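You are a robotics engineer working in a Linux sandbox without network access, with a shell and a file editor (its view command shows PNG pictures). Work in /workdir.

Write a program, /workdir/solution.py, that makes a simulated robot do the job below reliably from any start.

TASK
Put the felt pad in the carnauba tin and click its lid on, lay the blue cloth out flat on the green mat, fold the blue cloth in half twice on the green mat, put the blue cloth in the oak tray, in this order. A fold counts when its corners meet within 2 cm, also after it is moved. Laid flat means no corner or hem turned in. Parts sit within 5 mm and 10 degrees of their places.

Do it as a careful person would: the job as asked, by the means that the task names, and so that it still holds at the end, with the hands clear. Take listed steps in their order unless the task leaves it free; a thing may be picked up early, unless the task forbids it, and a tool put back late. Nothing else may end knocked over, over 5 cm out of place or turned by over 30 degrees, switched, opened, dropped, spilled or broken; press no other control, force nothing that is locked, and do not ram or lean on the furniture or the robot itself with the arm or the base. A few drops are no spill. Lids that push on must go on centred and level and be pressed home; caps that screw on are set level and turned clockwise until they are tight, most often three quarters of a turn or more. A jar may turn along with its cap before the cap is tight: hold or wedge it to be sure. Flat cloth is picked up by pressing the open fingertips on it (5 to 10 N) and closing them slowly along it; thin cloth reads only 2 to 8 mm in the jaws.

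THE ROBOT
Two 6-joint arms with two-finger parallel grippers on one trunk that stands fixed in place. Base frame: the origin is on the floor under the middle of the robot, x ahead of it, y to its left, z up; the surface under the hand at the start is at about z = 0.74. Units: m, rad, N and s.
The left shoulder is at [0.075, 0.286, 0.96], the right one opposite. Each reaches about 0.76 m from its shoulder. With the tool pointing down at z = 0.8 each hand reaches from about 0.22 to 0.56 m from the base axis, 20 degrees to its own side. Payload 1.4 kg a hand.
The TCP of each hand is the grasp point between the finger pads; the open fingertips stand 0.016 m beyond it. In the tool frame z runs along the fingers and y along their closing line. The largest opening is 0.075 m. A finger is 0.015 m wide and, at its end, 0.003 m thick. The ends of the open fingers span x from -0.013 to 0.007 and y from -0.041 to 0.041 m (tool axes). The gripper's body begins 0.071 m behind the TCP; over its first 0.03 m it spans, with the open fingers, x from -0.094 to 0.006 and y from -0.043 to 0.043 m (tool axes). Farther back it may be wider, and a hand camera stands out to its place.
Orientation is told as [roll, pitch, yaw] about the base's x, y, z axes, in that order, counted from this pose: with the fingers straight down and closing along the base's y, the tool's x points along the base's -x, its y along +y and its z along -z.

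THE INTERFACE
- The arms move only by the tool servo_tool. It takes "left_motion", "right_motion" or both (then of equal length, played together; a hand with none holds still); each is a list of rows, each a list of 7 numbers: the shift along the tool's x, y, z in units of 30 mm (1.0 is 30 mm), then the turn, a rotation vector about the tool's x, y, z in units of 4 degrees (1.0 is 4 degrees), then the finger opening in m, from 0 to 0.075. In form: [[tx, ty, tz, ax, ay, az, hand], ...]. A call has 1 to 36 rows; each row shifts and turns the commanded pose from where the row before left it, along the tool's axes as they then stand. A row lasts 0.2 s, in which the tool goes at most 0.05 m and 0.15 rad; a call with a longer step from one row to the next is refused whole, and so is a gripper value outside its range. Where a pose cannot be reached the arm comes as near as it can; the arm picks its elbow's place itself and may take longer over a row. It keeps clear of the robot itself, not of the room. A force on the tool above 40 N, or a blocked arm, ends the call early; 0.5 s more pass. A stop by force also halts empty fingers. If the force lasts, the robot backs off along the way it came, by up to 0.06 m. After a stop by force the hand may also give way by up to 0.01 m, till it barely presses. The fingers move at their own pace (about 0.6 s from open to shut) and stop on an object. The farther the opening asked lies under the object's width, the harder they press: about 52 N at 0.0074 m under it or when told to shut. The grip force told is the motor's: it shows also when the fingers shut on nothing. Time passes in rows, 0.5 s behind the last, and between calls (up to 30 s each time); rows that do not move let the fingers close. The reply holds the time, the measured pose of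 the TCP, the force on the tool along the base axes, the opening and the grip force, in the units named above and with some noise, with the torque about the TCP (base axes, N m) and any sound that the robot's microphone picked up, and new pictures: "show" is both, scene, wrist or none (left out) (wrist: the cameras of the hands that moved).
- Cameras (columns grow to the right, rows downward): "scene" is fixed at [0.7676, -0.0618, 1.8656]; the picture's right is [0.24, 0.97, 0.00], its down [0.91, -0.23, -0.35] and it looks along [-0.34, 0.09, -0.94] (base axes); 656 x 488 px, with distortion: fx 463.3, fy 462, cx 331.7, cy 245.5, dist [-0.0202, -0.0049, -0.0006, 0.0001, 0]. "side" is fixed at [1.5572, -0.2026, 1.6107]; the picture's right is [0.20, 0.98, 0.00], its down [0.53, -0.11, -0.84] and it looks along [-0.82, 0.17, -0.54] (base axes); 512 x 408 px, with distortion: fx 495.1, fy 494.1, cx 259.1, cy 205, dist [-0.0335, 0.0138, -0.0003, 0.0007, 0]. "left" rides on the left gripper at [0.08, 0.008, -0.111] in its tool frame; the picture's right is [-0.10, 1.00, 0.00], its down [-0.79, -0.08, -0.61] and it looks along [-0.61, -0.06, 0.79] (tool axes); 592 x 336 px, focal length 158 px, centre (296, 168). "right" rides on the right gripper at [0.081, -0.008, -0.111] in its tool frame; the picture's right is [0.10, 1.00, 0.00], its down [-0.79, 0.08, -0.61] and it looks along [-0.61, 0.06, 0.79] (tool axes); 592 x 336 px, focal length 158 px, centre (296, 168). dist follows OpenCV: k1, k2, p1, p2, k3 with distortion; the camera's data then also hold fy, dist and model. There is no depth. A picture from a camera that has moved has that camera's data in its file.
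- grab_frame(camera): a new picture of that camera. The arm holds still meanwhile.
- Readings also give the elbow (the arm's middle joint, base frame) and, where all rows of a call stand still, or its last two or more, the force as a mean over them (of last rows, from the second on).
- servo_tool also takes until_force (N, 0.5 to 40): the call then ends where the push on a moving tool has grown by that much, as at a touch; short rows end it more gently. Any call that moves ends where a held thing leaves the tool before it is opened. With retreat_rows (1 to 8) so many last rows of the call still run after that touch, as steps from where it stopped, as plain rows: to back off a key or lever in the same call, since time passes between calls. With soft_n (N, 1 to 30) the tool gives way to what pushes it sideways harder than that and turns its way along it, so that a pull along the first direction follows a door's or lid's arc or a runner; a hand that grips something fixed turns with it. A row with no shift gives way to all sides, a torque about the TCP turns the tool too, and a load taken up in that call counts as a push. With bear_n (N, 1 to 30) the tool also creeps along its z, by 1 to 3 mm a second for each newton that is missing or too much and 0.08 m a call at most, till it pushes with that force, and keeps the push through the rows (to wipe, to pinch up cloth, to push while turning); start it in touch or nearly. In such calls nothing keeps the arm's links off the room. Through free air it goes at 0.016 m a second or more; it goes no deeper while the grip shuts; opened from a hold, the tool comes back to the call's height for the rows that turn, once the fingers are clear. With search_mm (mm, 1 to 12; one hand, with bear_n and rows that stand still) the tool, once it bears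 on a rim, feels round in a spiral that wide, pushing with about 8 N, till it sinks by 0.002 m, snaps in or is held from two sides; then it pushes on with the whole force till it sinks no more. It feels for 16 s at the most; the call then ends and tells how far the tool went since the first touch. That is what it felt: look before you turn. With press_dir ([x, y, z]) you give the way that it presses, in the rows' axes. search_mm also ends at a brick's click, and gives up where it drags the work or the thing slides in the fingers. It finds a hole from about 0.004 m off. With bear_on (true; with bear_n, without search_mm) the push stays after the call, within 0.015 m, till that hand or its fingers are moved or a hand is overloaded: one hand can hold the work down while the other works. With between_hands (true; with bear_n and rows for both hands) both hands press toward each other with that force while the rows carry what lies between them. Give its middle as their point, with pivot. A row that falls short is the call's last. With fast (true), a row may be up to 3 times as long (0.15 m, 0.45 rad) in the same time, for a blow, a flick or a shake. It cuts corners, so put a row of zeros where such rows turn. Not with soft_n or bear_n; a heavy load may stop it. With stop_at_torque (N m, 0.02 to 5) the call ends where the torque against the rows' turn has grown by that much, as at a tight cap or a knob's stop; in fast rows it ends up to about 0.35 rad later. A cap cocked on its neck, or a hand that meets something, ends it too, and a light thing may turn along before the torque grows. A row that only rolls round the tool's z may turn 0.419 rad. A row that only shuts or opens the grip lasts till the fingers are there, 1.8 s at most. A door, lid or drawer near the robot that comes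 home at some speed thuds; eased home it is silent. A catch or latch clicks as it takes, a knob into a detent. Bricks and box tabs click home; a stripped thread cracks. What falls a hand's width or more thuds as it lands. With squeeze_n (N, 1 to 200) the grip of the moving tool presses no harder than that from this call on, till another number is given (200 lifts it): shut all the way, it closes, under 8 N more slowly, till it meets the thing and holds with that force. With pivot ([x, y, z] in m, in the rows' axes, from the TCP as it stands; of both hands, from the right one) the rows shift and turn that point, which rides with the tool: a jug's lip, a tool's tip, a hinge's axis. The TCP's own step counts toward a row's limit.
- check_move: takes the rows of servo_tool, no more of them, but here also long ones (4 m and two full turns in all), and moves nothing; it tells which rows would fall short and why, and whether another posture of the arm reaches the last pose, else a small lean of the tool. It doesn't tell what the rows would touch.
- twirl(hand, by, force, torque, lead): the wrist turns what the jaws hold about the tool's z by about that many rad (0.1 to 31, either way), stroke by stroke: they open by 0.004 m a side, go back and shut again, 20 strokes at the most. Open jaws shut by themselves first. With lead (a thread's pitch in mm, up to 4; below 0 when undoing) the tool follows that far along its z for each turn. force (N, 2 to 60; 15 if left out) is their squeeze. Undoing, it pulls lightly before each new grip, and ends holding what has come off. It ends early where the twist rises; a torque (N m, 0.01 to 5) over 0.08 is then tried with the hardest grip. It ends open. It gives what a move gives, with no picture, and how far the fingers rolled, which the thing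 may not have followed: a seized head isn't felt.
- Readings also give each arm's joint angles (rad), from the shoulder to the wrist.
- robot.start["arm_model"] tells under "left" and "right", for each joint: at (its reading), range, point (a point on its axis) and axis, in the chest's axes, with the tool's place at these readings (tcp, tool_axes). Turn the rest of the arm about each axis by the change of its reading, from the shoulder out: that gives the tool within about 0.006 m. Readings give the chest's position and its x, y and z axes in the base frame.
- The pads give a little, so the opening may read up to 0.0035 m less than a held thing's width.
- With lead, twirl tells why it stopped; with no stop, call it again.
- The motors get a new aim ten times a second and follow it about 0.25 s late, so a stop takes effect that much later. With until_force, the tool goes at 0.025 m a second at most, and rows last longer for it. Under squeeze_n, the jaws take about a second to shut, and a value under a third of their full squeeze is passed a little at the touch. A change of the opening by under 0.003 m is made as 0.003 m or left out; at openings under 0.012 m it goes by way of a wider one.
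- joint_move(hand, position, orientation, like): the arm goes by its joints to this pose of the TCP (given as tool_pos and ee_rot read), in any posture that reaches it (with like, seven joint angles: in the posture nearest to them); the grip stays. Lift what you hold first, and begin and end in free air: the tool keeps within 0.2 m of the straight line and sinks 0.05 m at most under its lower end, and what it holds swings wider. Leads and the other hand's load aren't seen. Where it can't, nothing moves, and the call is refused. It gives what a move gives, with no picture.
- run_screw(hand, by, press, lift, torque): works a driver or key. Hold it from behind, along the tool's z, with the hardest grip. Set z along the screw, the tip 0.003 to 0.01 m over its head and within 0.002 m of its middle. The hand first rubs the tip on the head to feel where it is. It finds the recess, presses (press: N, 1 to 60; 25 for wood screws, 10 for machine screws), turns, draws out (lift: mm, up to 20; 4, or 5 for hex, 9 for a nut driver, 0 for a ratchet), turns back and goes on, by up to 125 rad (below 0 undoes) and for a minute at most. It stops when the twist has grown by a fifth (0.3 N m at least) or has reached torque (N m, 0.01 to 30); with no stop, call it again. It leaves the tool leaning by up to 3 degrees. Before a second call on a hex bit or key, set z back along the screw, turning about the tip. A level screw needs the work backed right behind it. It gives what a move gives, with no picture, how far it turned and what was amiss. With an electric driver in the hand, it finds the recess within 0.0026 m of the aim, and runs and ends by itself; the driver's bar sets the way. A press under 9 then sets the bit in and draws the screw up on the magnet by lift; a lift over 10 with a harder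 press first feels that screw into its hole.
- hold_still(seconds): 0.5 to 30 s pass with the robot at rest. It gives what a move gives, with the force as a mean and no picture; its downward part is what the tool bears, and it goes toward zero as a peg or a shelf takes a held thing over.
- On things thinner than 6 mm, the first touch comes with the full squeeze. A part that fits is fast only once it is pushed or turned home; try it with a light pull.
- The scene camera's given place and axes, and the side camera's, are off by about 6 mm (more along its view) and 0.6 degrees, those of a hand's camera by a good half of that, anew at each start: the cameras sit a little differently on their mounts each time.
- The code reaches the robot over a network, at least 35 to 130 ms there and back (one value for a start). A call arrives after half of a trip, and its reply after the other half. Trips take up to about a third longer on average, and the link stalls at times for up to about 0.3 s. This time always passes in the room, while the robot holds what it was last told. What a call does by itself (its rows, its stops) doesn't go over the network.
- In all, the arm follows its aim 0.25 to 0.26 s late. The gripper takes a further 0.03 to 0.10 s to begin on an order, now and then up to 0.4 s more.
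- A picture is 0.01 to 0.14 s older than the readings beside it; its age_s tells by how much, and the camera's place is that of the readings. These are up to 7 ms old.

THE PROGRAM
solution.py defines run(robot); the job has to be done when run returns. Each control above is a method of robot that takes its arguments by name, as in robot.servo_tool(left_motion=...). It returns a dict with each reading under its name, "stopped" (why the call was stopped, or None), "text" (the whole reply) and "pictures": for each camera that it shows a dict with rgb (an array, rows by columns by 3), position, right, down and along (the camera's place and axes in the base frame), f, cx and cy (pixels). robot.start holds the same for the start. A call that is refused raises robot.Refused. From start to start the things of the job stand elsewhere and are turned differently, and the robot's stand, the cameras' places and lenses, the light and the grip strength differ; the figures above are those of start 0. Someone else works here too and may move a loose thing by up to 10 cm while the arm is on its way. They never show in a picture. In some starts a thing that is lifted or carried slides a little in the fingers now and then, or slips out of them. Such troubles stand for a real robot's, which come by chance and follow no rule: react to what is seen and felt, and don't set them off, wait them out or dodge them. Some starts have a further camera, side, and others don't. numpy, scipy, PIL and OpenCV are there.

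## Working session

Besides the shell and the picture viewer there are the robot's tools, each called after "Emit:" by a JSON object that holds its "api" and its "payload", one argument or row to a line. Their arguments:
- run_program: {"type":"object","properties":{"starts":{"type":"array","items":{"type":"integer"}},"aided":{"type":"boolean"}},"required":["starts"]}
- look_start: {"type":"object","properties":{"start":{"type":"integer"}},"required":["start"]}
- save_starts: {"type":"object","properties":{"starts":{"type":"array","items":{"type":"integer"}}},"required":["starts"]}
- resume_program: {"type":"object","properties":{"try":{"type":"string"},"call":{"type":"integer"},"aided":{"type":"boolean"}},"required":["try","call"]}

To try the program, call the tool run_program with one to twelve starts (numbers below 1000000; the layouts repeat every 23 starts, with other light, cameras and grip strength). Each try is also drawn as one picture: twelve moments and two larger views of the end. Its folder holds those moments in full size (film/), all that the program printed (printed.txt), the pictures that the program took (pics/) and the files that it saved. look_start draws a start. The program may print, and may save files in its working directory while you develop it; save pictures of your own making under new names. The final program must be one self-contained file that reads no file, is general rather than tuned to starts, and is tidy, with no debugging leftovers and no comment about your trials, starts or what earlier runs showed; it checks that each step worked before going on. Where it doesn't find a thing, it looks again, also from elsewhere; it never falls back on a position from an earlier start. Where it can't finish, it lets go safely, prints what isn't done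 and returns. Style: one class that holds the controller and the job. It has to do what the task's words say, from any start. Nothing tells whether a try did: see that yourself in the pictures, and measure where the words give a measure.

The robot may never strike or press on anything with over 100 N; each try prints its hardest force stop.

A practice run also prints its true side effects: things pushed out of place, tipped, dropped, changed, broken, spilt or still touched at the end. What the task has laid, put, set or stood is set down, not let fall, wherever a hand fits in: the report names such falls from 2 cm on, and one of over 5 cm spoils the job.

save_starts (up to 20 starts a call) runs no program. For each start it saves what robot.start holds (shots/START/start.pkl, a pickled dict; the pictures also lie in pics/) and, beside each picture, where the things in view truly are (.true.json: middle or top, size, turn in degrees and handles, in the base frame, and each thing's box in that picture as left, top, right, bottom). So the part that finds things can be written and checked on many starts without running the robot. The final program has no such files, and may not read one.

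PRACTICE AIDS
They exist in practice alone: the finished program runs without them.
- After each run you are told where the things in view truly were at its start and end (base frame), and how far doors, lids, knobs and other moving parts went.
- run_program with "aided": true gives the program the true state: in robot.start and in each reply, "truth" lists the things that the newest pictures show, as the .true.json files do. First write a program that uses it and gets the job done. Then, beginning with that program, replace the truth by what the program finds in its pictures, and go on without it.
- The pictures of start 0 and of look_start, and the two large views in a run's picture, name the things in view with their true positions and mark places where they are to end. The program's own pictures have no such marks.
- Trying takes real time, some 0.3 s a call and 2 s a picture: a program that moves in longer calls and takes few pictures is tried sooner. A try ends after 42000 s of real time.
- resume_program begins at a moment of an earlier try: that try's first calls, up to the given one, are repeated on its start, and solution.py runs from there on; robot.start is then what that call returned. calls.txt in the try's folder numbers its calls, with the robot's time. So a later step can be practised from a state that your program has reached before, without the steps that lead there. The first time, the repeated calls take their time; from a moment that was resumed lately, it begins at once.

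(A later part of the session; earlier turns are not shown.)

View /workdir/view/m.png

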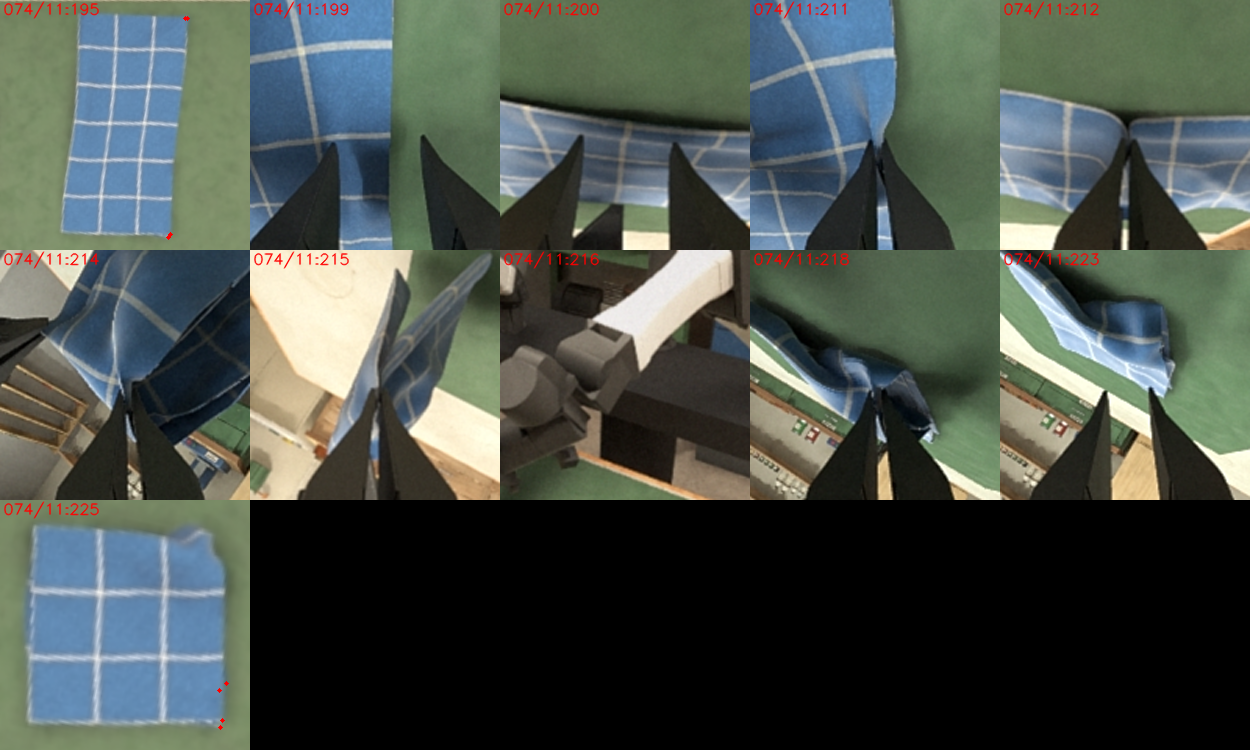

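```bash
cd /workdir; wc -l src/*.py dev/harness.py dev/full.py; cat src/10_head.py src/20_geom.py
```

```text
   64 src/10_head.py
  214 src/20_geom.py
  152 src/30_vision.py
   96 src/40_tray_vision.py
  102 src/42_cloth_vision.py
  232 src/50_ctrl.py
  245 src/60_tray.py
  302 src/70_cloth.py
    3 src/90_tail.py
   66 dev/harness.py
   31 dev/full.py
 1507 total
"""Packs a waxing kit away: pad into the tin, lid on, cloth laid flat, folded twice, into the tray.

The mat's edges tie the scene camera and both arms into one frame, in which all places are told.
A pose is a 4 x 4 matrix with the tool's axes and the point between the fingertips.
"""
from collections import namedtuple
from contextlib import suppress
from itertools import permutations, product

import cv2
import numpy as np
from scipy import ndimage
from scipy.interpolate import interp1d
from scipy.optimize import least_squares
from scipy.spatial.transform import Rotation

# The things of the job (m).
TABLE = 0.74
MAT = 0.44
CLOTH = 0.325
TRAY_FLOOR, LEDGE_TOP, TRAY_TOP = TABLE + 0.008, TABLE + 0.018, TABLE + 0.032
TRAY_INNER, TRAY_WALL, TRAY_OUTER, TRAY_LEDGE = 0.104, 0.109, 0.114, 0.198  # from the middle of its well
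RUN_UP = 0.31  # from the folded cloth to the middle of the well
Round = namedtuple("Round", "name radius height look bite squeeze", defaults=[None, None])
PAD = Round("felt pad", 0.0195, 0.019, "felt", bite=0.0065, squeeze=15)
TIN = Round("tin", 0.025, 0.032, "wax")  # as it stands out of the ledge
LID = Round("lid", 0.028, 0.013, "metal", bite=0.009, squeeze=200)
RIM = LEDGE_TOP + TIN.height
WAX = LEDGE_TOP + 0.0095  # what the pad lies on in the tin
SEAT = LEDGE_TOP + 0.023  # the lower edge of the lid on the tin
WOOD, BLUE = -0.25, 0.28  # against the mat, wood is less blue than the first, the cloth more than the second

# The robot.
SIDE = {"left": 1, "right": -1}
OTHER = {"left": "right", "right": "left"}
OPEN, WIDE_PINCH, PINCH = 0.075, 0.072, 0.038
INSET = 0.02  # from a corner of the cloth to the pinch
FEELING = np.array([[0, 0], [-2, 2], [-2, -2], [3, 0], [0, 4], [0, -4]]) / 1000  # steps aside where a part jams
# Ways of laying hanging cloth down (share of the way still to go, height): shallow while its hem lands.
LAYING = (1.0, 0.32), (0.62, 0.268), (0.38, 0.195), (0.1, 0.045), (0.0, 0.007)
HALVING = (1.0, 0.152), (0.48, 0.103), (0.16, 0.04), (0.0, 0.012)
ROW_TIME, ROW_SHIFT, ROW_TURN, MOST_ROWS = 0.2, 0.03, np.radians(4), 36
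UPPER_ARM, FOREARM, WRIST, ELBOW_SET = 0.264, 0.2522, 0.074, 0.2405
TIP_BEYOND_TCP = 0.016
TIP_FROM_WRIST = np.array([0.0441, 0.0, 0.1664 + TIP_BEYOND_TCP])
HAND_CAMERA = np.array([0.081, 0.0, -0.128])
OPEN_TIPS = np.array([[0.0058, -0.0395, 0.0], [0.0058, 0.0395, 0.0]])  # as the hand's camera sees them
JOINTS_LOW = np.array([-1.4, -1.2, 0.75, -1.45, 0.2, -1.95])
JOINTS_HIGH = np.array([1.4, 1.9, 2.9, 1.47, 2.95, 1.95])
JOINTS_SPARE = np.array([0.1, 0.1, 0.15, 0.06, 0.1, 0.1])
JOINT_STIFFNESS = np.array([80.0, 80.0, 80.0, 10.0, 10.0, 10.0])  # N m / rad
TILTS = sorted(0.04 * np.arange(-16, 43), key=abs)
FINGERS_DOWN = np.diag([-1.0, 1.0, -1.0])
UP = np.array([0.0, 0.0, 1.0])

# How an arm differs from its readings: joint offsets (6), sag (4), shift and turn of its
# mount (6), shift and turn of its camera (6). What is usual, and the spread about that.
USUAL_ERRORS = np.r_[0, 0.004, 0.009, 0, 0, 0, 0.001, 0, 0.0073, 0.002, 0, 0, 0, 0, -0.018, 0, np.zeros(6)]
ERROR_SPREAD = np.r_[0.006, 0.008, 0.008, 0.06, 0.02, 0.04, 0.0003, 0.0005, 0.001, 0.0015,
                     0.025, 0.02, 0.005, 0.003, 0.004, 0.01, 0.0025, 0.0025, 0.004, 0.006, 0.006, 0.006]

Tip = namedtuple("Tip", "place angle inward yaw", defaults=[None])  # yaw: of the hand, if it matters


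# ---------------------------------------------------------------- geometry

def turn(axis, angle):
    """Rotation about the x, y or z axis."""
    i, j = {"x": (1, 2), "y": (2, 0), "z": (0, 1)}[axis]
    matrix = np.eye(3)
    matrix[i, i] = matrix[j, j] = np.cos(angle)
    matrix[j, i], matrix[i, j] = np.sin(angle), -np.sin(angle)
    return matrix


def pose_of(point, axes):
    pose = np.eye(4)
    pose[:3, :3], pose[:3, 3] = axes, point
    return pose


def nudge(values):
    """The pose made by a shift and a rotation vector."""
    return pose_of(values[:3], cv2.Rodrigues(np.array(values[3:6], float))[0])


def placed(pose, point):
    return pose_of(point, pose[:3, :3])


def shifted(pose, shift):
    return placed(pose, pose[:3, 3] + shift)


def raised(poses, height):
    return {hand: shifted(pose, height * UP) for hand, pose in poses.items()}


def yaw_of(pose):
    """The heading of a tool, counted as if it were swung upright."""
    axes = pose[:3, :3] @ FINGERS_DOWN
    return np.arctan2(axes[1, 0] - axes[0, 1], axes[0, 0] + axes[1, 1])


def carried(pose, points):
    return np.asarray(points) @ pose[:3, :3].T + pose[:3, 3]


def turn_between(first, second):
    return Rotation.from_matrix(first[:3, :3].T @ second[:3, :3]).as_rotvec()


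def blend(first, second, part):
    axes = first[:3, :3] @ cv2.Rodrigues(turn_between(first, second) * part)[0]
    return pose_of(first[:3, 3] * (1 - part) + second[:3, 3] * part, axes)


def at_height(points, height):
    points = np.asarray(points, float)[..., :2]
    return np.concatenate([points, np.full(points.shape[:-1] + (1,), height)], axis=-1)


def length(vectors):
    return np.linalg.norm(vectors, axis=-1)


def unit(vectors):
    return vectors / (length(vectors)[..., None] + 1e-12)


def heading(angle):
    return np.stack([np.cos(angle), np.sin(angle)], axis=-1)


def bearing(vector):
    return np.arctan2(vector[..., 1], vector[..., 0])


def wrapped(angle, period=2 * np.pi):
    return (angle + period / 2) % period - period / 2


def from_frame(frame, points):
    """Points told in a frame (x, y, yaw) on the table, as places on the table."""
    return np.asarray(points) @ turn("z", frame[2])[:2, :2].T + frame[:2]


def into_frame(frame, points):
    return (np.asarray(points)[..., :2] - frame[:2]) @ turn("z", frame[2])[:2, :2]


def rectangle(frame, size):
    """Corners in the order near right, far right, far left, near left (at yaw 0)."""
    return from_frame(frame, np.array([[-1, -1], [1, -1], [1, 1], [-1, 1]]) * np.asarray(size) / 2)


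def line_between(poses):
    """The middle, bearing and length of the line from the right hand's pose to the left's."""
    left, right = (poses[hand][:2, 3] for hand in SIDE)
    return (left + right) / 2, bearing(left - right), length(left - right)


def sides_of(corners):
    return zip(corners, np.roll(corners, -1, axis=0))


def aside(first, second, points):
    """How far points lie to the left of the line from first to second."""
    return (points - first) @ heading(bearing(second - first) + np.pi / 2)


# ---------------------------------------------------------------- arms

def shoulder(hand):
    return np.array([0.06, 0.3 * SIDE[hand], 0.96])


def arm_pose(hand, joints):
    side = SIDE[hand]
    slopes = np.array([joints[1], joints[1] + joints[2] - ELBOW_SET, joints[1:4].sum()])
    links = np.array([UPPER_ARM, FOREARM, WRIST])
    swing = turn("z", -side * joints[0])
    wrist = swing @ [0.02 + links @ np.sin(slopes), 0, links @ np.cos(slopes)]
    axes = (swing @ turn("y", slopes[2] - np.pi) @ turn("x", side * (joints[4] - np.pi / 2))
            @ turn("z", side * joints[5]) @ FINGERS_DOWN)
    return pose_of(shoulder(hand) + wrist + axes @ TIP_FROM_WRIST, axes)


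def arm_joints(hand, pose):
    side = SIDE[hand]
    wrist = carried(pose, -TIP_FROM_WRIST) - shoulder(hand)
    swing = bearing(wrist)
    axes = turn("z", -swing) @ pose[:3, :3] @ FINGERS_DOWN
    lean = -np.arctan2(axes[0, 2], axes[2, 2])
    tilt = -np.arcsin(np.clip(axes[1, 2], -1, 1))
    roll = np.arctan2(axes[1, 0], axes[1, 1])
    out = length(wrist[:2]) - 0.02 - WRIST * np.sin(lean)
    up = wrist[2] + WRIST * np.cos(lean)
    cosine = (out ** 2 + up ** 2 - UPPER_ARM ** 2 - FOREARM ** 2) / (2 * UPPER_ARM * FOREARM)
    bend = np.arccos(np.clip(cosine, -1, 1))
    lift = np.arctan2(out, up) - np.arctan2(FOREARM * np.sin(bend), UPPER_ARM + FOREARM * np.cos(bend))
    elbow = bend + ELBOW_SET
    return np.array([-side * swing, lift, elbow, np.pi - lean - lift - elbow,
                     np.pi / 2 + side * tilt, side * roll])


def reaches(hand, pose):
    joints = arm_joints(hand, pose)
    return bool((joints > JOINTS_LOW).all() and (joints < JOINTS_HIGH).all())


def within_limits(hand, pose):
    joints, low = arm_joints(hand, pose), JOINTS_LOW - JOINTS_SPARE
    drawn_in = max(0, low[2] - joints[2]) * np.array([0, -0.5, 1, -0.5, 0, 0])
    return arm_pose(hand, np.clip(joints + drawn_in, low, JOINTS_HIGH + JOINTS_SPARE))


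def has_room(pose):
    """Whether a hand and its camera keep clear of the bench and of the robot's chest."""
    (x, y, z), camera = pose[:3, 3], carried(pose, HAND_CAMERA)
    off_chest = z > 0.9 or min(abs(y), abs(camera[1])) > 0.48 or (x > 0.235 and camera[0] > 0.183)
    return off_chest and camera[2] > TABLE + 0.03


def true_pose(hand, joints, errors):
    """Where the hand is when its joints read so."""
    wrist_load = 1.3 * np.sin(joints[1:4].sum())
    elbow_load = wrist_load + 5 * np.sin(joints[1] + joints[2] - ELBOW_SET)
    shoulder_load = elbow_load + 8 * np.sin(joints[1])
    sag = [0, errors[6] * shoulder_load, errors[7] * elbow_load,
           errors[8] * wrist_load + errors[9] * np.tanh(10 * wrist_load), 0, 0]
    pose = shifted(arm_pose(hand, joints + errors[:6] + sag), -shoulder(hand))
    return shifted(nudge(errors[10:16]) @ pose, shoulder(hand))


def pushing(hand, pose, force):
    """The aim at which the soft joints bear on the fingertips with this force, and with no other."""
    joints = arm_joints(hand, pose)
    levers = [(arm_pose(hand, joints + 1e-4 * step) - arm_pose(hand, joints))[:3, 3] / 1e-4 for step in np.eye(6)]
    return arm_pose(hand, joints + np.array(levers) @ force / JOINT_STIFFNESS)


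def row_between(first, second, opening):
    """The row of servo_tool that leads from one pose to the next."""
    tcp = [0, 0, -TIP_BEYOND_TCP]
    shift = (carried(second, tcp) - carried(first, tcp)) @ first[:3, :3]
    return np.r_[shift / ROW_SHIFT, turn_between(first, second) / ROW_TURN, np.clip(opening, 0, OPEN)].tolist()


def rows_between(first, second, speed):
    return 1 + int(max(length(second[:3, 3] - first[:3, 3]) / (speed * ROW_TIME),
                       length(turn_between(first, second)) / 0.14))


def calmed(track):
    """A track of (pose, opening) averaged over one swing of the hanging cloth, so that it sets off none."""
    track = track[:1] + track + track[-1:] * 2
    points = ndimage.uniform_filter1d([pose[:3, 3] for pose, _ in track], 5, axis=0, mode="nearest")
    return [(placed(pose, point), opening) for (pose, opening), point in zip(track, points)]


def outward(hand, point):
    return bearing(np.asarray(point)[:2] - shoulder(hand)[:2])


def leaning(point, yaw, lean):
    """Fingertips level with each other, leaning from straight down toward the heading yaw."""
    return pose_of(point, turn("z", yaw) @ turn("y", -lean) @ FINGERS_DOWN)


def turned(pose, angle):
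    return pose_of(pose[:3, 3], turn("z", angle) @ pose[:3, :3])


def tilted(pose, toward, angle):
    return pose_of(pose[:3, 3], turn("z", toward) @ turn("y", -angle) @ turn("z", -toward) @ pose[:3, :3])
```

```bash
cd /workdir; cat src/70_cloth.py src/90_tail.py
```

```text
    # ------------------------------------------------------------ handling cloth

    def see_cloth(self):
        for _ in range(3):
            self.park()
            self.scene = self.look("scene")
            outline = cloth_outline(self.scene, self.mat)
            if outline is not None:
                return outline
        raise RuntimeError("the blue cloth was not found")

    def sweep(self, *stations, **options):
        """Takes hands through stations, each of which gives every hand's pose."""
        return self.move({hand: [station[hand] for station in stations] for hand in stations[0]}, **options)

    def grip_at(self, hand, tip, inset=INSET, lean=0.1):
        """The pose on the bench that closes as nearly across a tip of the cloth as the arm allows, or None."""
        point = at_height(tip.place + inset * tip.inward, TABLE)
        facing = outward(hand, point)
        twist = wrapped(bearing(tip.inward) - facing, np.pi) if tip.yaw is None else wrapped(tip.yaw - facing)
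        for share in np.linspace(1, 0, 21):
            pose = self.reaching(hand, point, lean, facing + share * twist)
            if pose is not None:
                return pose
        return None

    def arms_clear(self, *stations):
        """Whether the arms keep clear of each other in these stations, with a finger's width to spare."""
        motions = {}
        for hand, side in SIDE.items():
            poses = [self.as_read(hand, self.nearest_to(hand, shifted(each[hand], [0, -0.01 * side, 0])))
                     for each in stations]
            motions[hand + "_motion"] = [row_between(*step, OPEN) for step in zip([self.aim[hand]] + poses, poses)]
        return "other arm" not in self.robot.check_move(**motions)["text"]

    def hover(self, grips, opening):
        """Brings the hands, from outside, to just above their grips; tells whether they got there."""
        middle = np.mean([pose[:3, 3] for pose in grips.values()], axis=0)
        apart = {hand: shifted(pose, 0.05 * UP + (0.12 - min(length(pose[:3, 3] - middle), 0.12))
                               * unit(pose[:3, 3] - middle)) for hand, pose in grips.items()}
        there = all(length(self.tip(hand) - pose[:3, 3]) < 0.04 for hand, pose in grips.items())
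        if not (there or self.travel(apart, opening=opening, height=TABLE + 0.08)):
            return False
        self.sweep(raised(grips, 0.019), opening=opening)
        self.settle(raised(grips, 0.016), within=0.002, tries=2)
        self.grips.update(grips)
        return True

    def shut_slowly(self, *hands, opening=0.008):
        rows = int((self.opening[hands[0]] - opening) / 0.0059)
        self.sweep(dict.fromkeys(hands), opening=opening, rows=rows, squeeze_n=200)

    def nip(self, grips, lift=0.02, force=5):
        """Presses the open fingers on the cloth, closes them along it and lifts the tuck.

        They shut only until they just hold, since a crushed tuck does not fall open again.
        """
        self.sweep(grips, {hand: pushing(hand, pose, -force * UP) for hand, pose in grips.items()}, rows=2)
        self.shut_slowly(*grips)
        self.sweep(raised(grips, 0.002))
        for opening in (0.0046, 0.0032, 0.0024):
            loose = [hand for hand in grips if self.reading[hand + "_grasp_force"] < 3]
            if loose:
                self.sweep(dict.fromkeys(loose), opening=opening)
        self.sweep(raised(grips, lift), rows=2)

    def pinch(self, tips, inset=INSET, opening=PINCH, lean=0.1):
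        """Pinches the cloth up at each hand's tip, deeper and wider where that fails; tells whether all hold."""
        for more in (0.0, 0.005, 0.012):
            grips = {hand: self.grip_at(hand, tip, inset + more, lean) for hand, tip in tips.items()
                     if not (more and self.holding(hand))}
            if not grips or any(pose is None for pose in grips.values()):
                break
            if not self.hover(grips, min(opening + 2 * more, WIDE_PINCH)):
                break
            self.nip(grips, force=7 if opening == WIDE_PINCH else 5)
        return self.holding(*tips)

    def holding(self, *hands):
        return all(0.0008 < self.width(hand) < 0.025 for hand in hands)

    def let_go(self, *hands, opening=PINCH):
        self.sweep(dict.fromkeys(hands), opening=opening)
        self.withdraw(*hands)

    def set_down(self, *hands, opening=PINCH):
        """Lets go of the cloth; where a carry ended early, only after lowering it onto the bench."""
        for hand in hands:
            x, y, height = self.tip(hand) - TABLE * UP
            if height > 0.03 and self.holding(hand):
                place = [np.clip(x, self.mat[0] - 0.05, 0.58), max(y, self.mat[1] - 0.05)]
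                self.carry([{hand: placed(self.pose(hand), at_height(place, TABLE + up))} for up in (height, 0.015)])
        self.let_go(*hands, opening=opening)

    def withdraw(self, *hands):
        self.sweep({hand: shifted(self.aimed(hand), 0.02 * UP - 0.03 * self.aimed(hand)[:3, 2]) for hand in hands},
                   speed=0.12)

    def carry(self, stations, speed=0.2):
        """Takes hands smoothly through stations, as nearly as they reach; tells whether all still hold."""
        steps = []
        for first, second in zip([{hand: self.aimed(hand) for hand in stations[0]}] + stations, stations):
            count = max(rows_between(first[hand], second[hand], 0.95 * speed) for hand in first)
            steps += [{hand: self.nearest_to(hand, blend(first[hand], second[hand], (row + 1) / count))
                       for hand in first} for row in range(count)]
        return self.sweep(*steps, speed=speed, calm=True) and self.holding(*stations[0])

    def lined_up(self, middle, angle, gap, height, tilt=0.0):
        """A station for both hands on such a line, set against it as at the pinch, then tilted about it."""
        station, change = {}, angle - line_between(self.grips)[1]
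        for hand, side in SIDE.items():
            yaw = yaw_of(self.grips[hand])
            pose = tilted(turned(self.grips[hand], np.clip(yaw + change, -2.2, 2.2) - yaw), angle - np.pi / 2, tilt)
            station[hand] = placed(pose, at_height(middle + side * gap / 2 * heading(angle), TABLE + height))
        return station

    def hoisting(self, middle, gap, height):
        """Stations that lift what both hands hold until it hangs, and bring them abreast."""
        first_middle, first_angle, _ = line_between(self.grips)
        return [self.lined_up(first_middle + moved * (middle - first_middle),
                              first_angle + swung * wrapped(np.pi / 2 - first_angle), gap, height)
                for moved, swung in ((0.4, 0.3), (0.7, 0.7), (1.0, 1.0))]

    def stretch(self):
        """Draws the hands apart until the cloth between them is taut; tells how far apart that is."""
        for _ in range(10):
            self.sweep({hand: shifted(self.aimed(hand), [0, 0.015 * side, 0]) for hand, side in SIDE.items()}, rows=2)
            gap = self.tip("left")[1] - self.tip("right")[1]
            if self.aimed("left")[1, 3] - self.aimed("right")[1, 3] - gap > 0.014 or not self.holding(*SIDE):
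                break
        return gap

    def hang_out(self, tips):
        """Lifts the cloth by the first of the tips in reach and draws it out, so that its farthest corner trails."""
        x, y = self.spot[0] - 0.02, max(self.mat[1] - 0.09, -0.15)
        for hand, tip in product(SIDE, tips):
            if self.grip_at(hand, tip) is not None:
                if self.pinch({hand: tip}):
                    way = [(np.clip(y, tip.place[1] - 0.2, tip.place[1] + 0.1), 0.47), (y, 0.47), (y + 0.08, 0.4),
                           (y + 0.4, 0.06), (y + 0.48, 0.01)]
                    self.carry([{hand: leaning([x, across, TABLE + height], -0.6 * SIDE[hand], 0.1)}
                                for across, height in way])
                return self.set_down(hand)
        raise RuntimeError("the cloth lies out of reach")

    def laying(self, way, start, end):
        """Places and heights through which to lay hanging cloth down this way, along x from start to end."""
        start = np.clip(start, max(0.26, self.mat[0] - MAT / 2 - 0.02), 0.73)
        return [(end + [share * (start - end[0]), 0], height) for share, height in way]

    def lay_out(self, tips, way):
        """Lifts the cloth by two tips, stretches it and lays it down along the way."""
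        if self.pinch(tips):
            gap = max(line_between(self.grips)[2] - 0.035, 0.16)
            if self.carry(self.hoisting(way[0][0], gap, way[0][1] + 0.015)):
                gap = self.stretch() - 0.012
            self.carry([self.lined_up(place, np.pi / 2, gap, height) for place, height in way], 0.16)
        self.set_down(*SIDE)

    def plan_lay(self, outline, spent):
        """The best tips that both hands can lay the cloth out by, the way, and whether it may then lie flat."""
        for flaws, tips, beyond in pairs_of(outline, spent):
            self.grips = {hand: self.grip_at(hand, tip) for hand, tip in tips.items()}
            if flaws < 0.19 and all(pose is not None for pose in self.grips.values()):
                last = beyond and flaws < 0.1 and spread_of(outline) > 0.55
                y = self.spot[1] if last else max(0, self.mat[1] + 0.08)
                way = self.laying(LAYING, 1.0 * beyond, np.array([self.spot[0] - 0.147 if beyond else 0.64, y]))
                gap = max(line_between(self.grips)[2] - 0.035, 0.16)
                if self.arms_clear(raised(self.grips, 0.08), self.grips, *self.hoisting(way[0][0], gap, way[0][1]),
                                   self.lined_up(way[-1][0], np.pi / 2, gap, 0.02)):
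                    print("LAY", round(flaws, 3), beyond, last)
                    return tips, way, last
        return None

    def smooth(self, corners, left, right):
        """Presses on two corners and strokes them outward."""
        tips = {"left": corner_tip(corners, left), "right": corner_tip(corners, right)}
        grips = {hand: self.grip_at(hand, tip) for hand, tip in tips.items()}
        if all(pose is not None for pose in grips.values()) and self.travel(raised(grips, 0.02), opening=0.0):
            self.settle(raised(grips, 0.02), within=0.003, tries=1)
            out = {hand: at_height(-tip.inward, 0) for hand, tip in tips.items()}
            self.sweep(grips, {hand: pushing(hand, pose, -4 * UP) for hand, pose in grips.items()},
                       {hand: pushing(hand, shifted(pose, 0.015 * out[hand]), 2 * out[hand] - 4 * UP)
                        for hand, pose in grips.items()}, rows=3)
            self.sweep(raised({hand: self.pose(hand) for hand in SIDE}, 0.04))

    def flatten(self):
        """Lays the cloth out again and again, by the best corners that show, until it lies flat on the mat."""
        outline, spent, tries = self.see_cloth(), [], 0
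        for attempt in range(20):
            plan = self.plan_lay(outline, spent) if tries < 8 and (attempt or spread_of(outline) > 0.45) else None
            if plan is None:
                self.hang_out(sorted(tips_of(outline), key=lambda tip: 0.1 * near_any(tip, spent)
                                     - length(tip.place - outline.mean(axis=0))))
                spent, tries = [self.tip("left")[:2]], 0
                outline = self.see_cloth()
                self.laid(outline, 3)
                continue
            tips, way, last = plan
            self.lay_out(tips, way)
            spent, tries = [self.tip(hand)[:2] for hand in SIDE], tries + 1
            outline = self.see_cloth()
            self.laid(outline, last)
            for left, right in ((3, 1), (2, 0)):
                if last and 0.004 < misshape(outline, (CLOTH, CLOTH)) < 0.016:
                    self.smooth(four_corners(outline)[0], left, right)
                    outline = self.see_cloth()
                    self.laid(outline, 2)
            if last and misshape(outline, (CLOTH, CLOTH)) <= 0.007:
                return four_corners(outline)[0]
        raise RuntimeError("the cloth would not lie flat")

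    def lay_halves(self, middle):
        """Lifts the fold line, so that the halves hang together, and lays them down about the middle."""
        end = middle - [CLOTH / 4 - 0.02, 0]
        way = self.laying(HALVING, end[0] + 0.26, end)
        if self.holding(*SIDE):
            gap = line_between(self.grips)[2] + 0.004
            self.mark("two")
            if self.carry(self.hoisting(way[0][0], gap, way[0][1] + 0.025)):
                self.mark("hang")
                self.carry([self.lined_up(place, np.pi / 2, gap, height, 0.7) for place, height in way], 0.12)
        self.set_down(*SIDE, opening=0.024)

    def fold_once(self, corners):
        self.pinch(halving_line(self.scene, corners), 0.018, WIDE_PINCH)
        self.lay_halves(np.array([max(0.43, self.mat[0] - 0.11), self.spot[1]]))

    def fold_again(self, corners, lift=0.05, inset=(0.028, 0.014), funnel=0.036):
        """Raises the middle of the first fold into a tent, so that the other hand can take both hems."""
        tips = halving_line(self.scene, corners)
        grips = {hand: self.grip_at(hand, tips[hand], inset, 0.45) for hand, inset in zip(SIDE, inset)}
        if all(pose is not None for pose in grips.values()) and self.hover(grips, WIDE_PINCH):
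            self.nip({"right": grips["right"]}, lift, 7)
            self.mark("one")
            if funnel:
                self.go("left", shifted(grips["left"], 0.011 * UP), rows=2)
                self.shut_slowly("left", opening=funnel)
            self.nip({"left": grips["left"]}, 0.025, 7)
            self.sweep(raised(grips, 0.025), rows=2)
        self.lay_halves(np.array([max(0.44, self.mat[0] - 0.11), corners[:, 1].mean()]))

    def swivel(self, corners, goal):
        """Presses on two opposite corners of the halved cloth and turns it on the mat, till its fold lies on the right."""
        middle, angle = corners.mean(axis=0), np.pi / 2 - bearing(corners[1:3].mean(axis=0) - corners.mean(axis=0))
        tips = {"left": corner_tip(corners, 2), "right": corner_tip(corners, 0)}
        stations, pressed = [], []
        for part in np.linspace(0, 1, 21):
            frame = np.r_[middle + part * (goal - middle), part * angle]
            points = {hand: from_frame(frame, tip.place + 0.045 * tip.inward - middle) for hand, tip in tips.items()}
            stations.append({hand: self.nearest_to(hand, leaning(at_height(point, TABLE + 0.003),
                                                                 frame[2] - 0.8 - 0.5 * SIDE[hand], 0.0))
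                             for hand, point in points.items()})
            pressed.append({hand: pushing(hand, pose, at_height(unit(points[hand] - frame[:2]), -6))
                            for hand, pose in stations[-1].items()})
        self.travel(raised(stations[0], 0.025), opening=0.0)
        self.sweep(stations[0], pressed[0], rows=2)
        self.sweep(*pressed, speed=0.1)
        self.sweep(stations[-1], raised(stations[-1], 0.04))
        self.park("left")

    def steer(self, places, angle):
        """Presses the open fingers on the folded cloth and slides it through the places, turning it on the first leg."""
        places = np.concatenate([np.linspace(first, second, 16) for first, second in zip(places, places[1:])])
        yaw = (outward("right", places[0]) + outward("right", places[-1]) - angle) / 2
        poses = [self.reaching("right", at_height(place, level_at(self.tray, place) + 0.006),
                               yaw=yaw + angle * min(step / 15, 1)) for step, place in enumerate(places)]
        if all(pose is not None for pose in poses) and self.travel({"right": shifted(poses[0], 0.025 * UP)}, opening=OPEN):
            self.go("right", poses[0], pushing("right", poses[0], -4 * UP), rows=2)
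            self.go("right", *(pushing("right", pose, -4 * UP) for pose in poses), speed=0.1, rest=1)
            self.go("right", shifted(self.pose("right"), 0.04 * UP))

    def tow(self, corners, inset=0.02, opening=0.042, high=0.044, twist=np.pi / 2):
        """Draws the folded cloth by its closed corner, low over a corner of the tray, into the well."""
        tip = corner_tip(corners, 0)
        facing = outward("right", (tip.place + self.tray[:2]) / 2)
        tip = tip._replace(yaw=facing + wrapped(bearing(tip.inward) + twist - facing, np.pi))
        if self.pinch({"right": tip}, inset, opening, 0.0):
            grip, back = self.grips["right"], heading(self.tray[2] + self.entry)
            way = [(grip[:2, 3] - 0.015 * back, high), (self.tray[:2] + 0.05 * back, high),
                   (self.tray[:2] - 0.03 * back, 0.035), (self.tray[:2] - 0.085 * back, 0.018)]
            self.mark("towed")
            self.carry([{"right": placed(grip, at_height(place, TABLE + height))} for place, height in way], 0.08)
            self.mark("towed")
        self.let_go("right", opening=0.024)

    def see_square(self, closed):
        """Corners of the folded cloth, beginning with the closed one, which lies at about this bearing."""
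        corners = four_corners(self.see_cloth())[0]
        return np.roll(corners, -np.argmax(corners @ heading(closed)), axis=0)

    def line_up(self, corners):
        way = self.tray[2] + self.entry
        start = self.tray[:2] + RUN_UP * heading(way)
        for _ in range(3):
            middle, angle = corners.mean(axis=0), wrapped(way - bearing(corners[2] - corners[0]))
            if abs(angle) < 0.08 and length(middle - start) < 0.015:
                break
            self.steer([middle, [start[0], max(middle[1], start[1])], start], angle)
            corners = self.see_square(way + np.pi)
        return corners


def run(robot):
    Job(robot).run()
```

```bash
cd /workdir; cat src/50_ctrl.py; cat solution.py
```

```text
# ---------------------------------------------------------------- controller and job

class Job:
    """Drives both arms and does the job. A step that cannot be finished raises RuntimeError."""

    def __init__(self, robot):
        self.robot = robot
        self.clicked = False
        self.note(robot.start)
        self.aim = dict(self.read)
        self.grips = {}
        self.mount = {}
        self.opening = {hand: OPEN for hand in SIDE}
        self.errors = {hand: USUAL_ERRORS.copy() for hand in SIDE}
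        self.scene_error = np.zeros(6)
        self.tint = {}
        self.gripper = {}
        self.scene = self.mat = self.spot = self.tray = self.home = self.entry = self.tin = None

    # ------------------------------------------------------------ moving

    def note(self, reply):
        self.reading, self.read = reply, {}
        self.clicked |= any(sound in str(reply.get("heard")) for sound in ("snap", "click"))
        for hand in SIDE:
            axes = Rotation.from_euler("xyz", reply[hand + "_ee_rot"]).as_matrix() @ FINGERS_DOWN
            self.read[hand] = pose_of(reply[hand + "_tool_pos"] + TIP_BEYOND_TCP * axes[:, 2], axes)

    def corrected(self, hand, read):
        return true_pose(hand, arm_joints(hand, read), self.errors[hand])

    def as_read(self, hand, pose):
        """What the arm reads when the hand is truly at this pose."""
        read = pose
        for _ in range(3):
            joints = arm_joints(hand, read)
            read = arm_pose(hand, joints) @ np.linalg.inv(true_pose(hand, joints, self.errors[hand])) @ pose
        return read

    def pose(self, hand):
        return self.corrected(hand, self.read[hand])

    def aimed(self, hand):
        return self.corrected(hand, self.aim[hand])

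    def tip(self, hand):
        return self.pose(hand)[:3, 3]

    def width(self, hand):
        return self.reading[hand + "_gripper_width"]

    def can_reach(self, hand, pose):
        return has_room(pose) and reaches(hand, self.as_read(hand, pose))

    def reaching(self, hand, point, lean=0.1, yaw=None):
        """A pose with level fingertips that leans as near to the given angle as the arm allows, or None."""
        yaw = outward(hand, point) if yaw is None else yaw
        poses = (leaning(point, yaw, lean + more) for more in TILTS)
        return next((pose for pose in poses if self.can_reach(hand, pose)), None)

    def nearest_to(self, hand, pose):
        """The pose in reach that comes nearest to this one: tilted if need be, else drawn in."""
        inward = at_height(unit([0.4, 0.3 * SIDE[hand]] - pose[:2, 3]), 0)
        for back, tilt in product(np.arange(0, 0.3, 0.01), TILTS):
            near = tilted(shifted(pose, back * inward), outward(hand, pose[:3, 3]), tilt)
            roll = SIDE[hand] * arm_joints(hand, near)[5]
            near = near @ nudge([0, 0, 0, 0, 0, roll - np.clip(roll, -1.8, 1.8)])
            if reaches(hand, near) and self.can_reach(hand, near):
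                return near
        raise RuntimeError("a place lies out of reach")

    def play(self, tracks, **options):
        """Sends each hand's list of (pose as read, opening); tells whether it ran to its end."""
        for first in range(0, len(next(iter(tracks.values()))), MOST_ROWS):
            motions = {}
            for hand, track in tracks.items():
                motions[hand + "_motion"] = []
                for pose, opening in track[first:first + MOST_ROWS]:
                    motions[hand + "_motion"].append(row_between(self.aim[hand], pose, opening))
                    self.aim[hand], self.opening[hand] = pose, opening
            self.note(self.robot.servo_tool(**motions, **options))
            if self.reading["stopped"] or "out of reach" in self.reading["text"]:
                for hand in tracks:
                    self.aim_here(hand)
                return False
        return True

    def aim_here(self, hand):
        """Makes the hand's present pose its aim, which is unknown after a call that ended early."""
        self.aim[hand] = self.read[hand]
        with suppress(self.robot.Refused):
            self.note(self.robot.joint_move(hand=hand, position=self.reading[hand + "_tool_pos"],
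                                            orientation=self.reading[hand + "_ee_rot"],
                                            like=self.reading[hand + "_joint angles"]))

    def move(self, ways, speed=0.22, opening=None, rows=1, rest=0, calm=False, **options):
        """Moves hands together, each straight through its list of poses (None: stay).

        The fingers go to the opening over the first stretch; a stretch has at least so many rows.
        """
        tracks = {hand: [] for hand in ways}
        now = {hand: (self.aim[hand], self.opening[hand]) for hand in ways}
        for stretch in zip(*ways.values()):
            goals = {hand: now[hand][0] if pose is None else within_limits(hand, self.as_read(hand, pose))
                     for hand, pose in zip(ways, stretch)}
            count = max(rows, *(rows_between(now[hand][0], goal, speed) for hand, goal in goals.items()))
            for hand, goal in goals.items():
                pose, gap = now[hand]
                change = 0 if opening is None else opening - gap
                tracks[hand] += [(blend(pose, goal, row / count), gap + change * row / count)
                                 for row in range(1, count + 1)]
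                now[hand] = tracks[hand][-1]
        if calm:
            tracks = {hand: calmed([(self.aim[hand], self.opening[hand])] + track) for hand, track in tracks.items()}
        return self.play({hand: track + track[-1:] * rest for hand, track in tracks.items()}, **options)

    def go(self, hand, *poses, **options):
        return self.move({hand: poses}, **options)

    def settle(self, goals, within=0.0015, tries=3):
        """Works off what friction leaves between free hands and goals near them."""
        for _ in range(tries):
            misses = {hand: goal[:3, 3] - self.tip(hand) for hand, goal in goals.items()}
            misses = {hand: miss for hand, miss in misses.items() if within < length(miss) < 0.03}
            if not misses:
                return
            self.play({hand: [(shifted(self.aim[hand], 0.85 * miss), self.opening[hand])] * 2
                       for hand, miss in misses.items()})

    def travel(self, goals, height=TABLE + 0.11, **options):
        """Takes hands to their goals, crossing the bench at no less than this height."""
        ways = {}
        for hand, goal in goals.items():
            start = self.aimed(hand)
            joints = np.linspace(arm_joints(hand, start), arm_joints(hand, goal), 4)
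            way = [start] + [arm_pose(hand, between) for between in joints[1:-1]] + [goal]
            ways[hand] = [shifted(pose, UP * max(0, height - pose[2, 3])) for pose in way] + [goal]
        return self.move(ways, **options)

    def park(self, *hands):
        """Opens the hands and swings them out to the sides, clear of the scene camera's view."""
        goals = {hand: self.reaching(hand, [0.18, 0.55 * SIDE[hand], 0.98]) for hand in hands or SIDE}
        goals = {hand: goal for hand, goal in goals.items() if length(goal[:3, 3] - self.tip(hand)) > 0.03}
        if goals and not self.travel(goals, opening=OPEN):
            for hand, goal in 2 * list(goals.items()):
                self.go(hand, shifted(self.pose(hand), 0.08 * unit(self.tip(hand) - self.tip(OTHER[hand])) * [1, 1, 0]))
                self.travel({hand: goal}, opening=OPEN)

    # ------------------------------------------------------------ looking

    def look(self, camera):
        picture = self.robot.grab_frame(camera=camera)["pictures"][camera]
        rgb = np.asarray(picture["rgb"], np.float32)
        dist = picture.get("dist")
        view = {"rgb": rgb, "grey": rgb.mean(axis=2), "pose": camera_pose(picture),
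                "focal": np.array([picture["f"], picture.get("fy") or picture["f"]]),
                "centre": np.array([picture["cx"], picture["cy"]]),
                "dist": np.zeros(5) if dist is None else np.array(dist, float),
                "blind": self.gripper.get(camera, np.zeros(rgb.shape[:2], bool))}
        if camera in SIDE:
            mount = self.mount.setdefault(camera, np.linalg.inv(self.read[camera]) @ view["pose"])
            self.read[camera] = view["pose"] @ np.linalg.inv(mount)  # a hand may creep on after a call
            view["joints"] = arm_joints(camera, self.read[camera])
            view["pose"] = self.pose(camera) @ mount @ nudge(self.errors[camera][16:])
        else:
            view["pose"] = view["pose"] @ nudge(self.scene_error)
        if self.tint.get(camera) is None:
            self.tint[camera] = mat_tint(view, self.mat)
        tint = self.tint[camera]
        view["colour"] = chroma(rgb) - ((-0.15, -0.22) if tint is None else tint)
        view["blue"] = view["colour"][..., 1] - view["colour"][..., 0]
        return view

    def calibrate(self):
        """Finds the mat, then fits the scene camera and both arms to its edges."""
        for hand in SIDE:
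            self.look(hand)
        self.park()
        for _ in range(3):
            self.tint.clear()
            view = self.look("scene")
            self.mat = find_mat(view)
            if self.mat is not None:
                break
        else:
            raise RuntimeError("the green mat was not found")
        self.fit_scene_camera(view)
        views = {hand: [] for hand in SIDE}
        for ahead, aside, height, twist, lean in ((-0.08, 0.32, 0.15, -0.7, 0.0), (0.1, 0.22, 0.16, -0.3, 0.3),
                                                  (0.0, 0.15, 0.2, 0.8, 0.2), (-0.1, 0.15, 0.16, 0.2, -0.1),
                                                  (-0.1, 0.2, 0.13, -0.1, 0.6)):
            goals = {}
            for hand, side in SIDE.items():
                point = at_height(from_frame(self.mat, [ahead, aside * side]), TABLE + height)
                goals[hand] = self.nearest_to(hand, leaning(point, outward(hand, point) + twist * side, lean))
            self.travel(goals, rest=1)
            for hand in SIDE:
                views[hand].append(self.look(hand))
        for hand in SIDE:
            self.fit_arm(hand, views[hand])

    def fit_scene_camera(self, view):
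        rays = sight_lines(view, mat_edge(view))
        spread = np.array([0.006, 0.006, 0.012, 0.01, 0.01, 0.01])

        def misfit(error):
            pixels = off_mat_edge(view["pose"] @ nudge(error * spread), rays, self.mat) * view["focal"][0]
            return np.r_[2 * pixels, error]

        self.scene_error = spread * least_squares(misfit, np.zeros(6), loss="soft_l1").x

    def fit_arm(self, hand, views):
        mount = self.mount[hand]
        self.gripper[hand], tips = gripper_shape(views, project({**views[0], "pose": mount}, OPEN_TIPS))
        sightings = [(view["joints"], sight_lines(view, mat_edge(view))) for view in views]

        def misfit(scaled, tolerance):
            errors = USUAL_ERRORS + ERROR_SPREAD * scaled
            camera = mount @ nudge(errors[16:])
            pixels = views[0]["focal"][0] * np.concatenate(
                [off_mat_edge(true_pose(hand, joints, errors) @ camera, rays, self.mat)
                 for joints, rays in sightings])
            off_tips = project({**views[0], "pose": camera}, OPEN_TIPS) - tips
            return np.r_[scaled, 3 * off_tips.ravel(), 0.6 * tolerance * np.arctan(pixels / tolerance)]

        scaled = np.zeros(len(USUAL_ERRORS))
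        for tolerance in (15, 4, 1.5):
            fit = least_squares(misfit, scaled, args=(tolerance,), ftol=1e-3, max_nfev=15)
            scaled = fit.x
        self.errors[hand] = USUAL_ERRORS + ERROR_SPREAD * scaled
        return np.median(abs(fit.fun[len(scaled):])) / 0.6

import sys; sys.path.insert(0,'/workdir/dev')
from full import *
def exp(j):
    c,d=j.half('sw'); tips=halving_line(j.scene,c); tips['left']=tips['left']._replace(yaw=tips['left'].yaw+np.pi/2)
    g={'left':j.grip_at('left',tips['left'],.008,0.),'right':j.grip_at('right',tips['right'],.014,.45)}
    j.hover(g,.05); j.snap('over','left','right'); j.nip(g,.02,6); j.mark('two'); j.snap('two','right')
    end=np.array([.44,c[:,1].mean()])-[CLOTH/4-.012,0]; way=j.laying(HALVING,end[0]+.27,end); gap=line_between(g)[2]-.012
    def st(p,h,t=0.):
        s=j.lined_up(p,np.pi/2,gap,h,t); s['left']=shifted(tilted(s['left'],-np.pi/2,.6),[0,0,min(.02,h/4)]); return s
    j.carry([st(line_between(g)[0],.18),st(way[0][0],.18)]); j.mark('hang'); j.snap('hang','right','side')
    j.carry([st(p,h*1.1,.7) for p,h in way],.12); j.snap('laid','left')
    j.sweep(dict.fromkeys(SIDE),opening=.014); j.go('left',shifted(j.aimed('left'),[0,.03,.01])); j.let_go(*SIDE,opening=.024); j.snap('free','left')
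    j.square('f2',j.see_square(-2.36))
def run(robot): drive(robot,exp,resume=('069_start11',194),cls=Lab)
```

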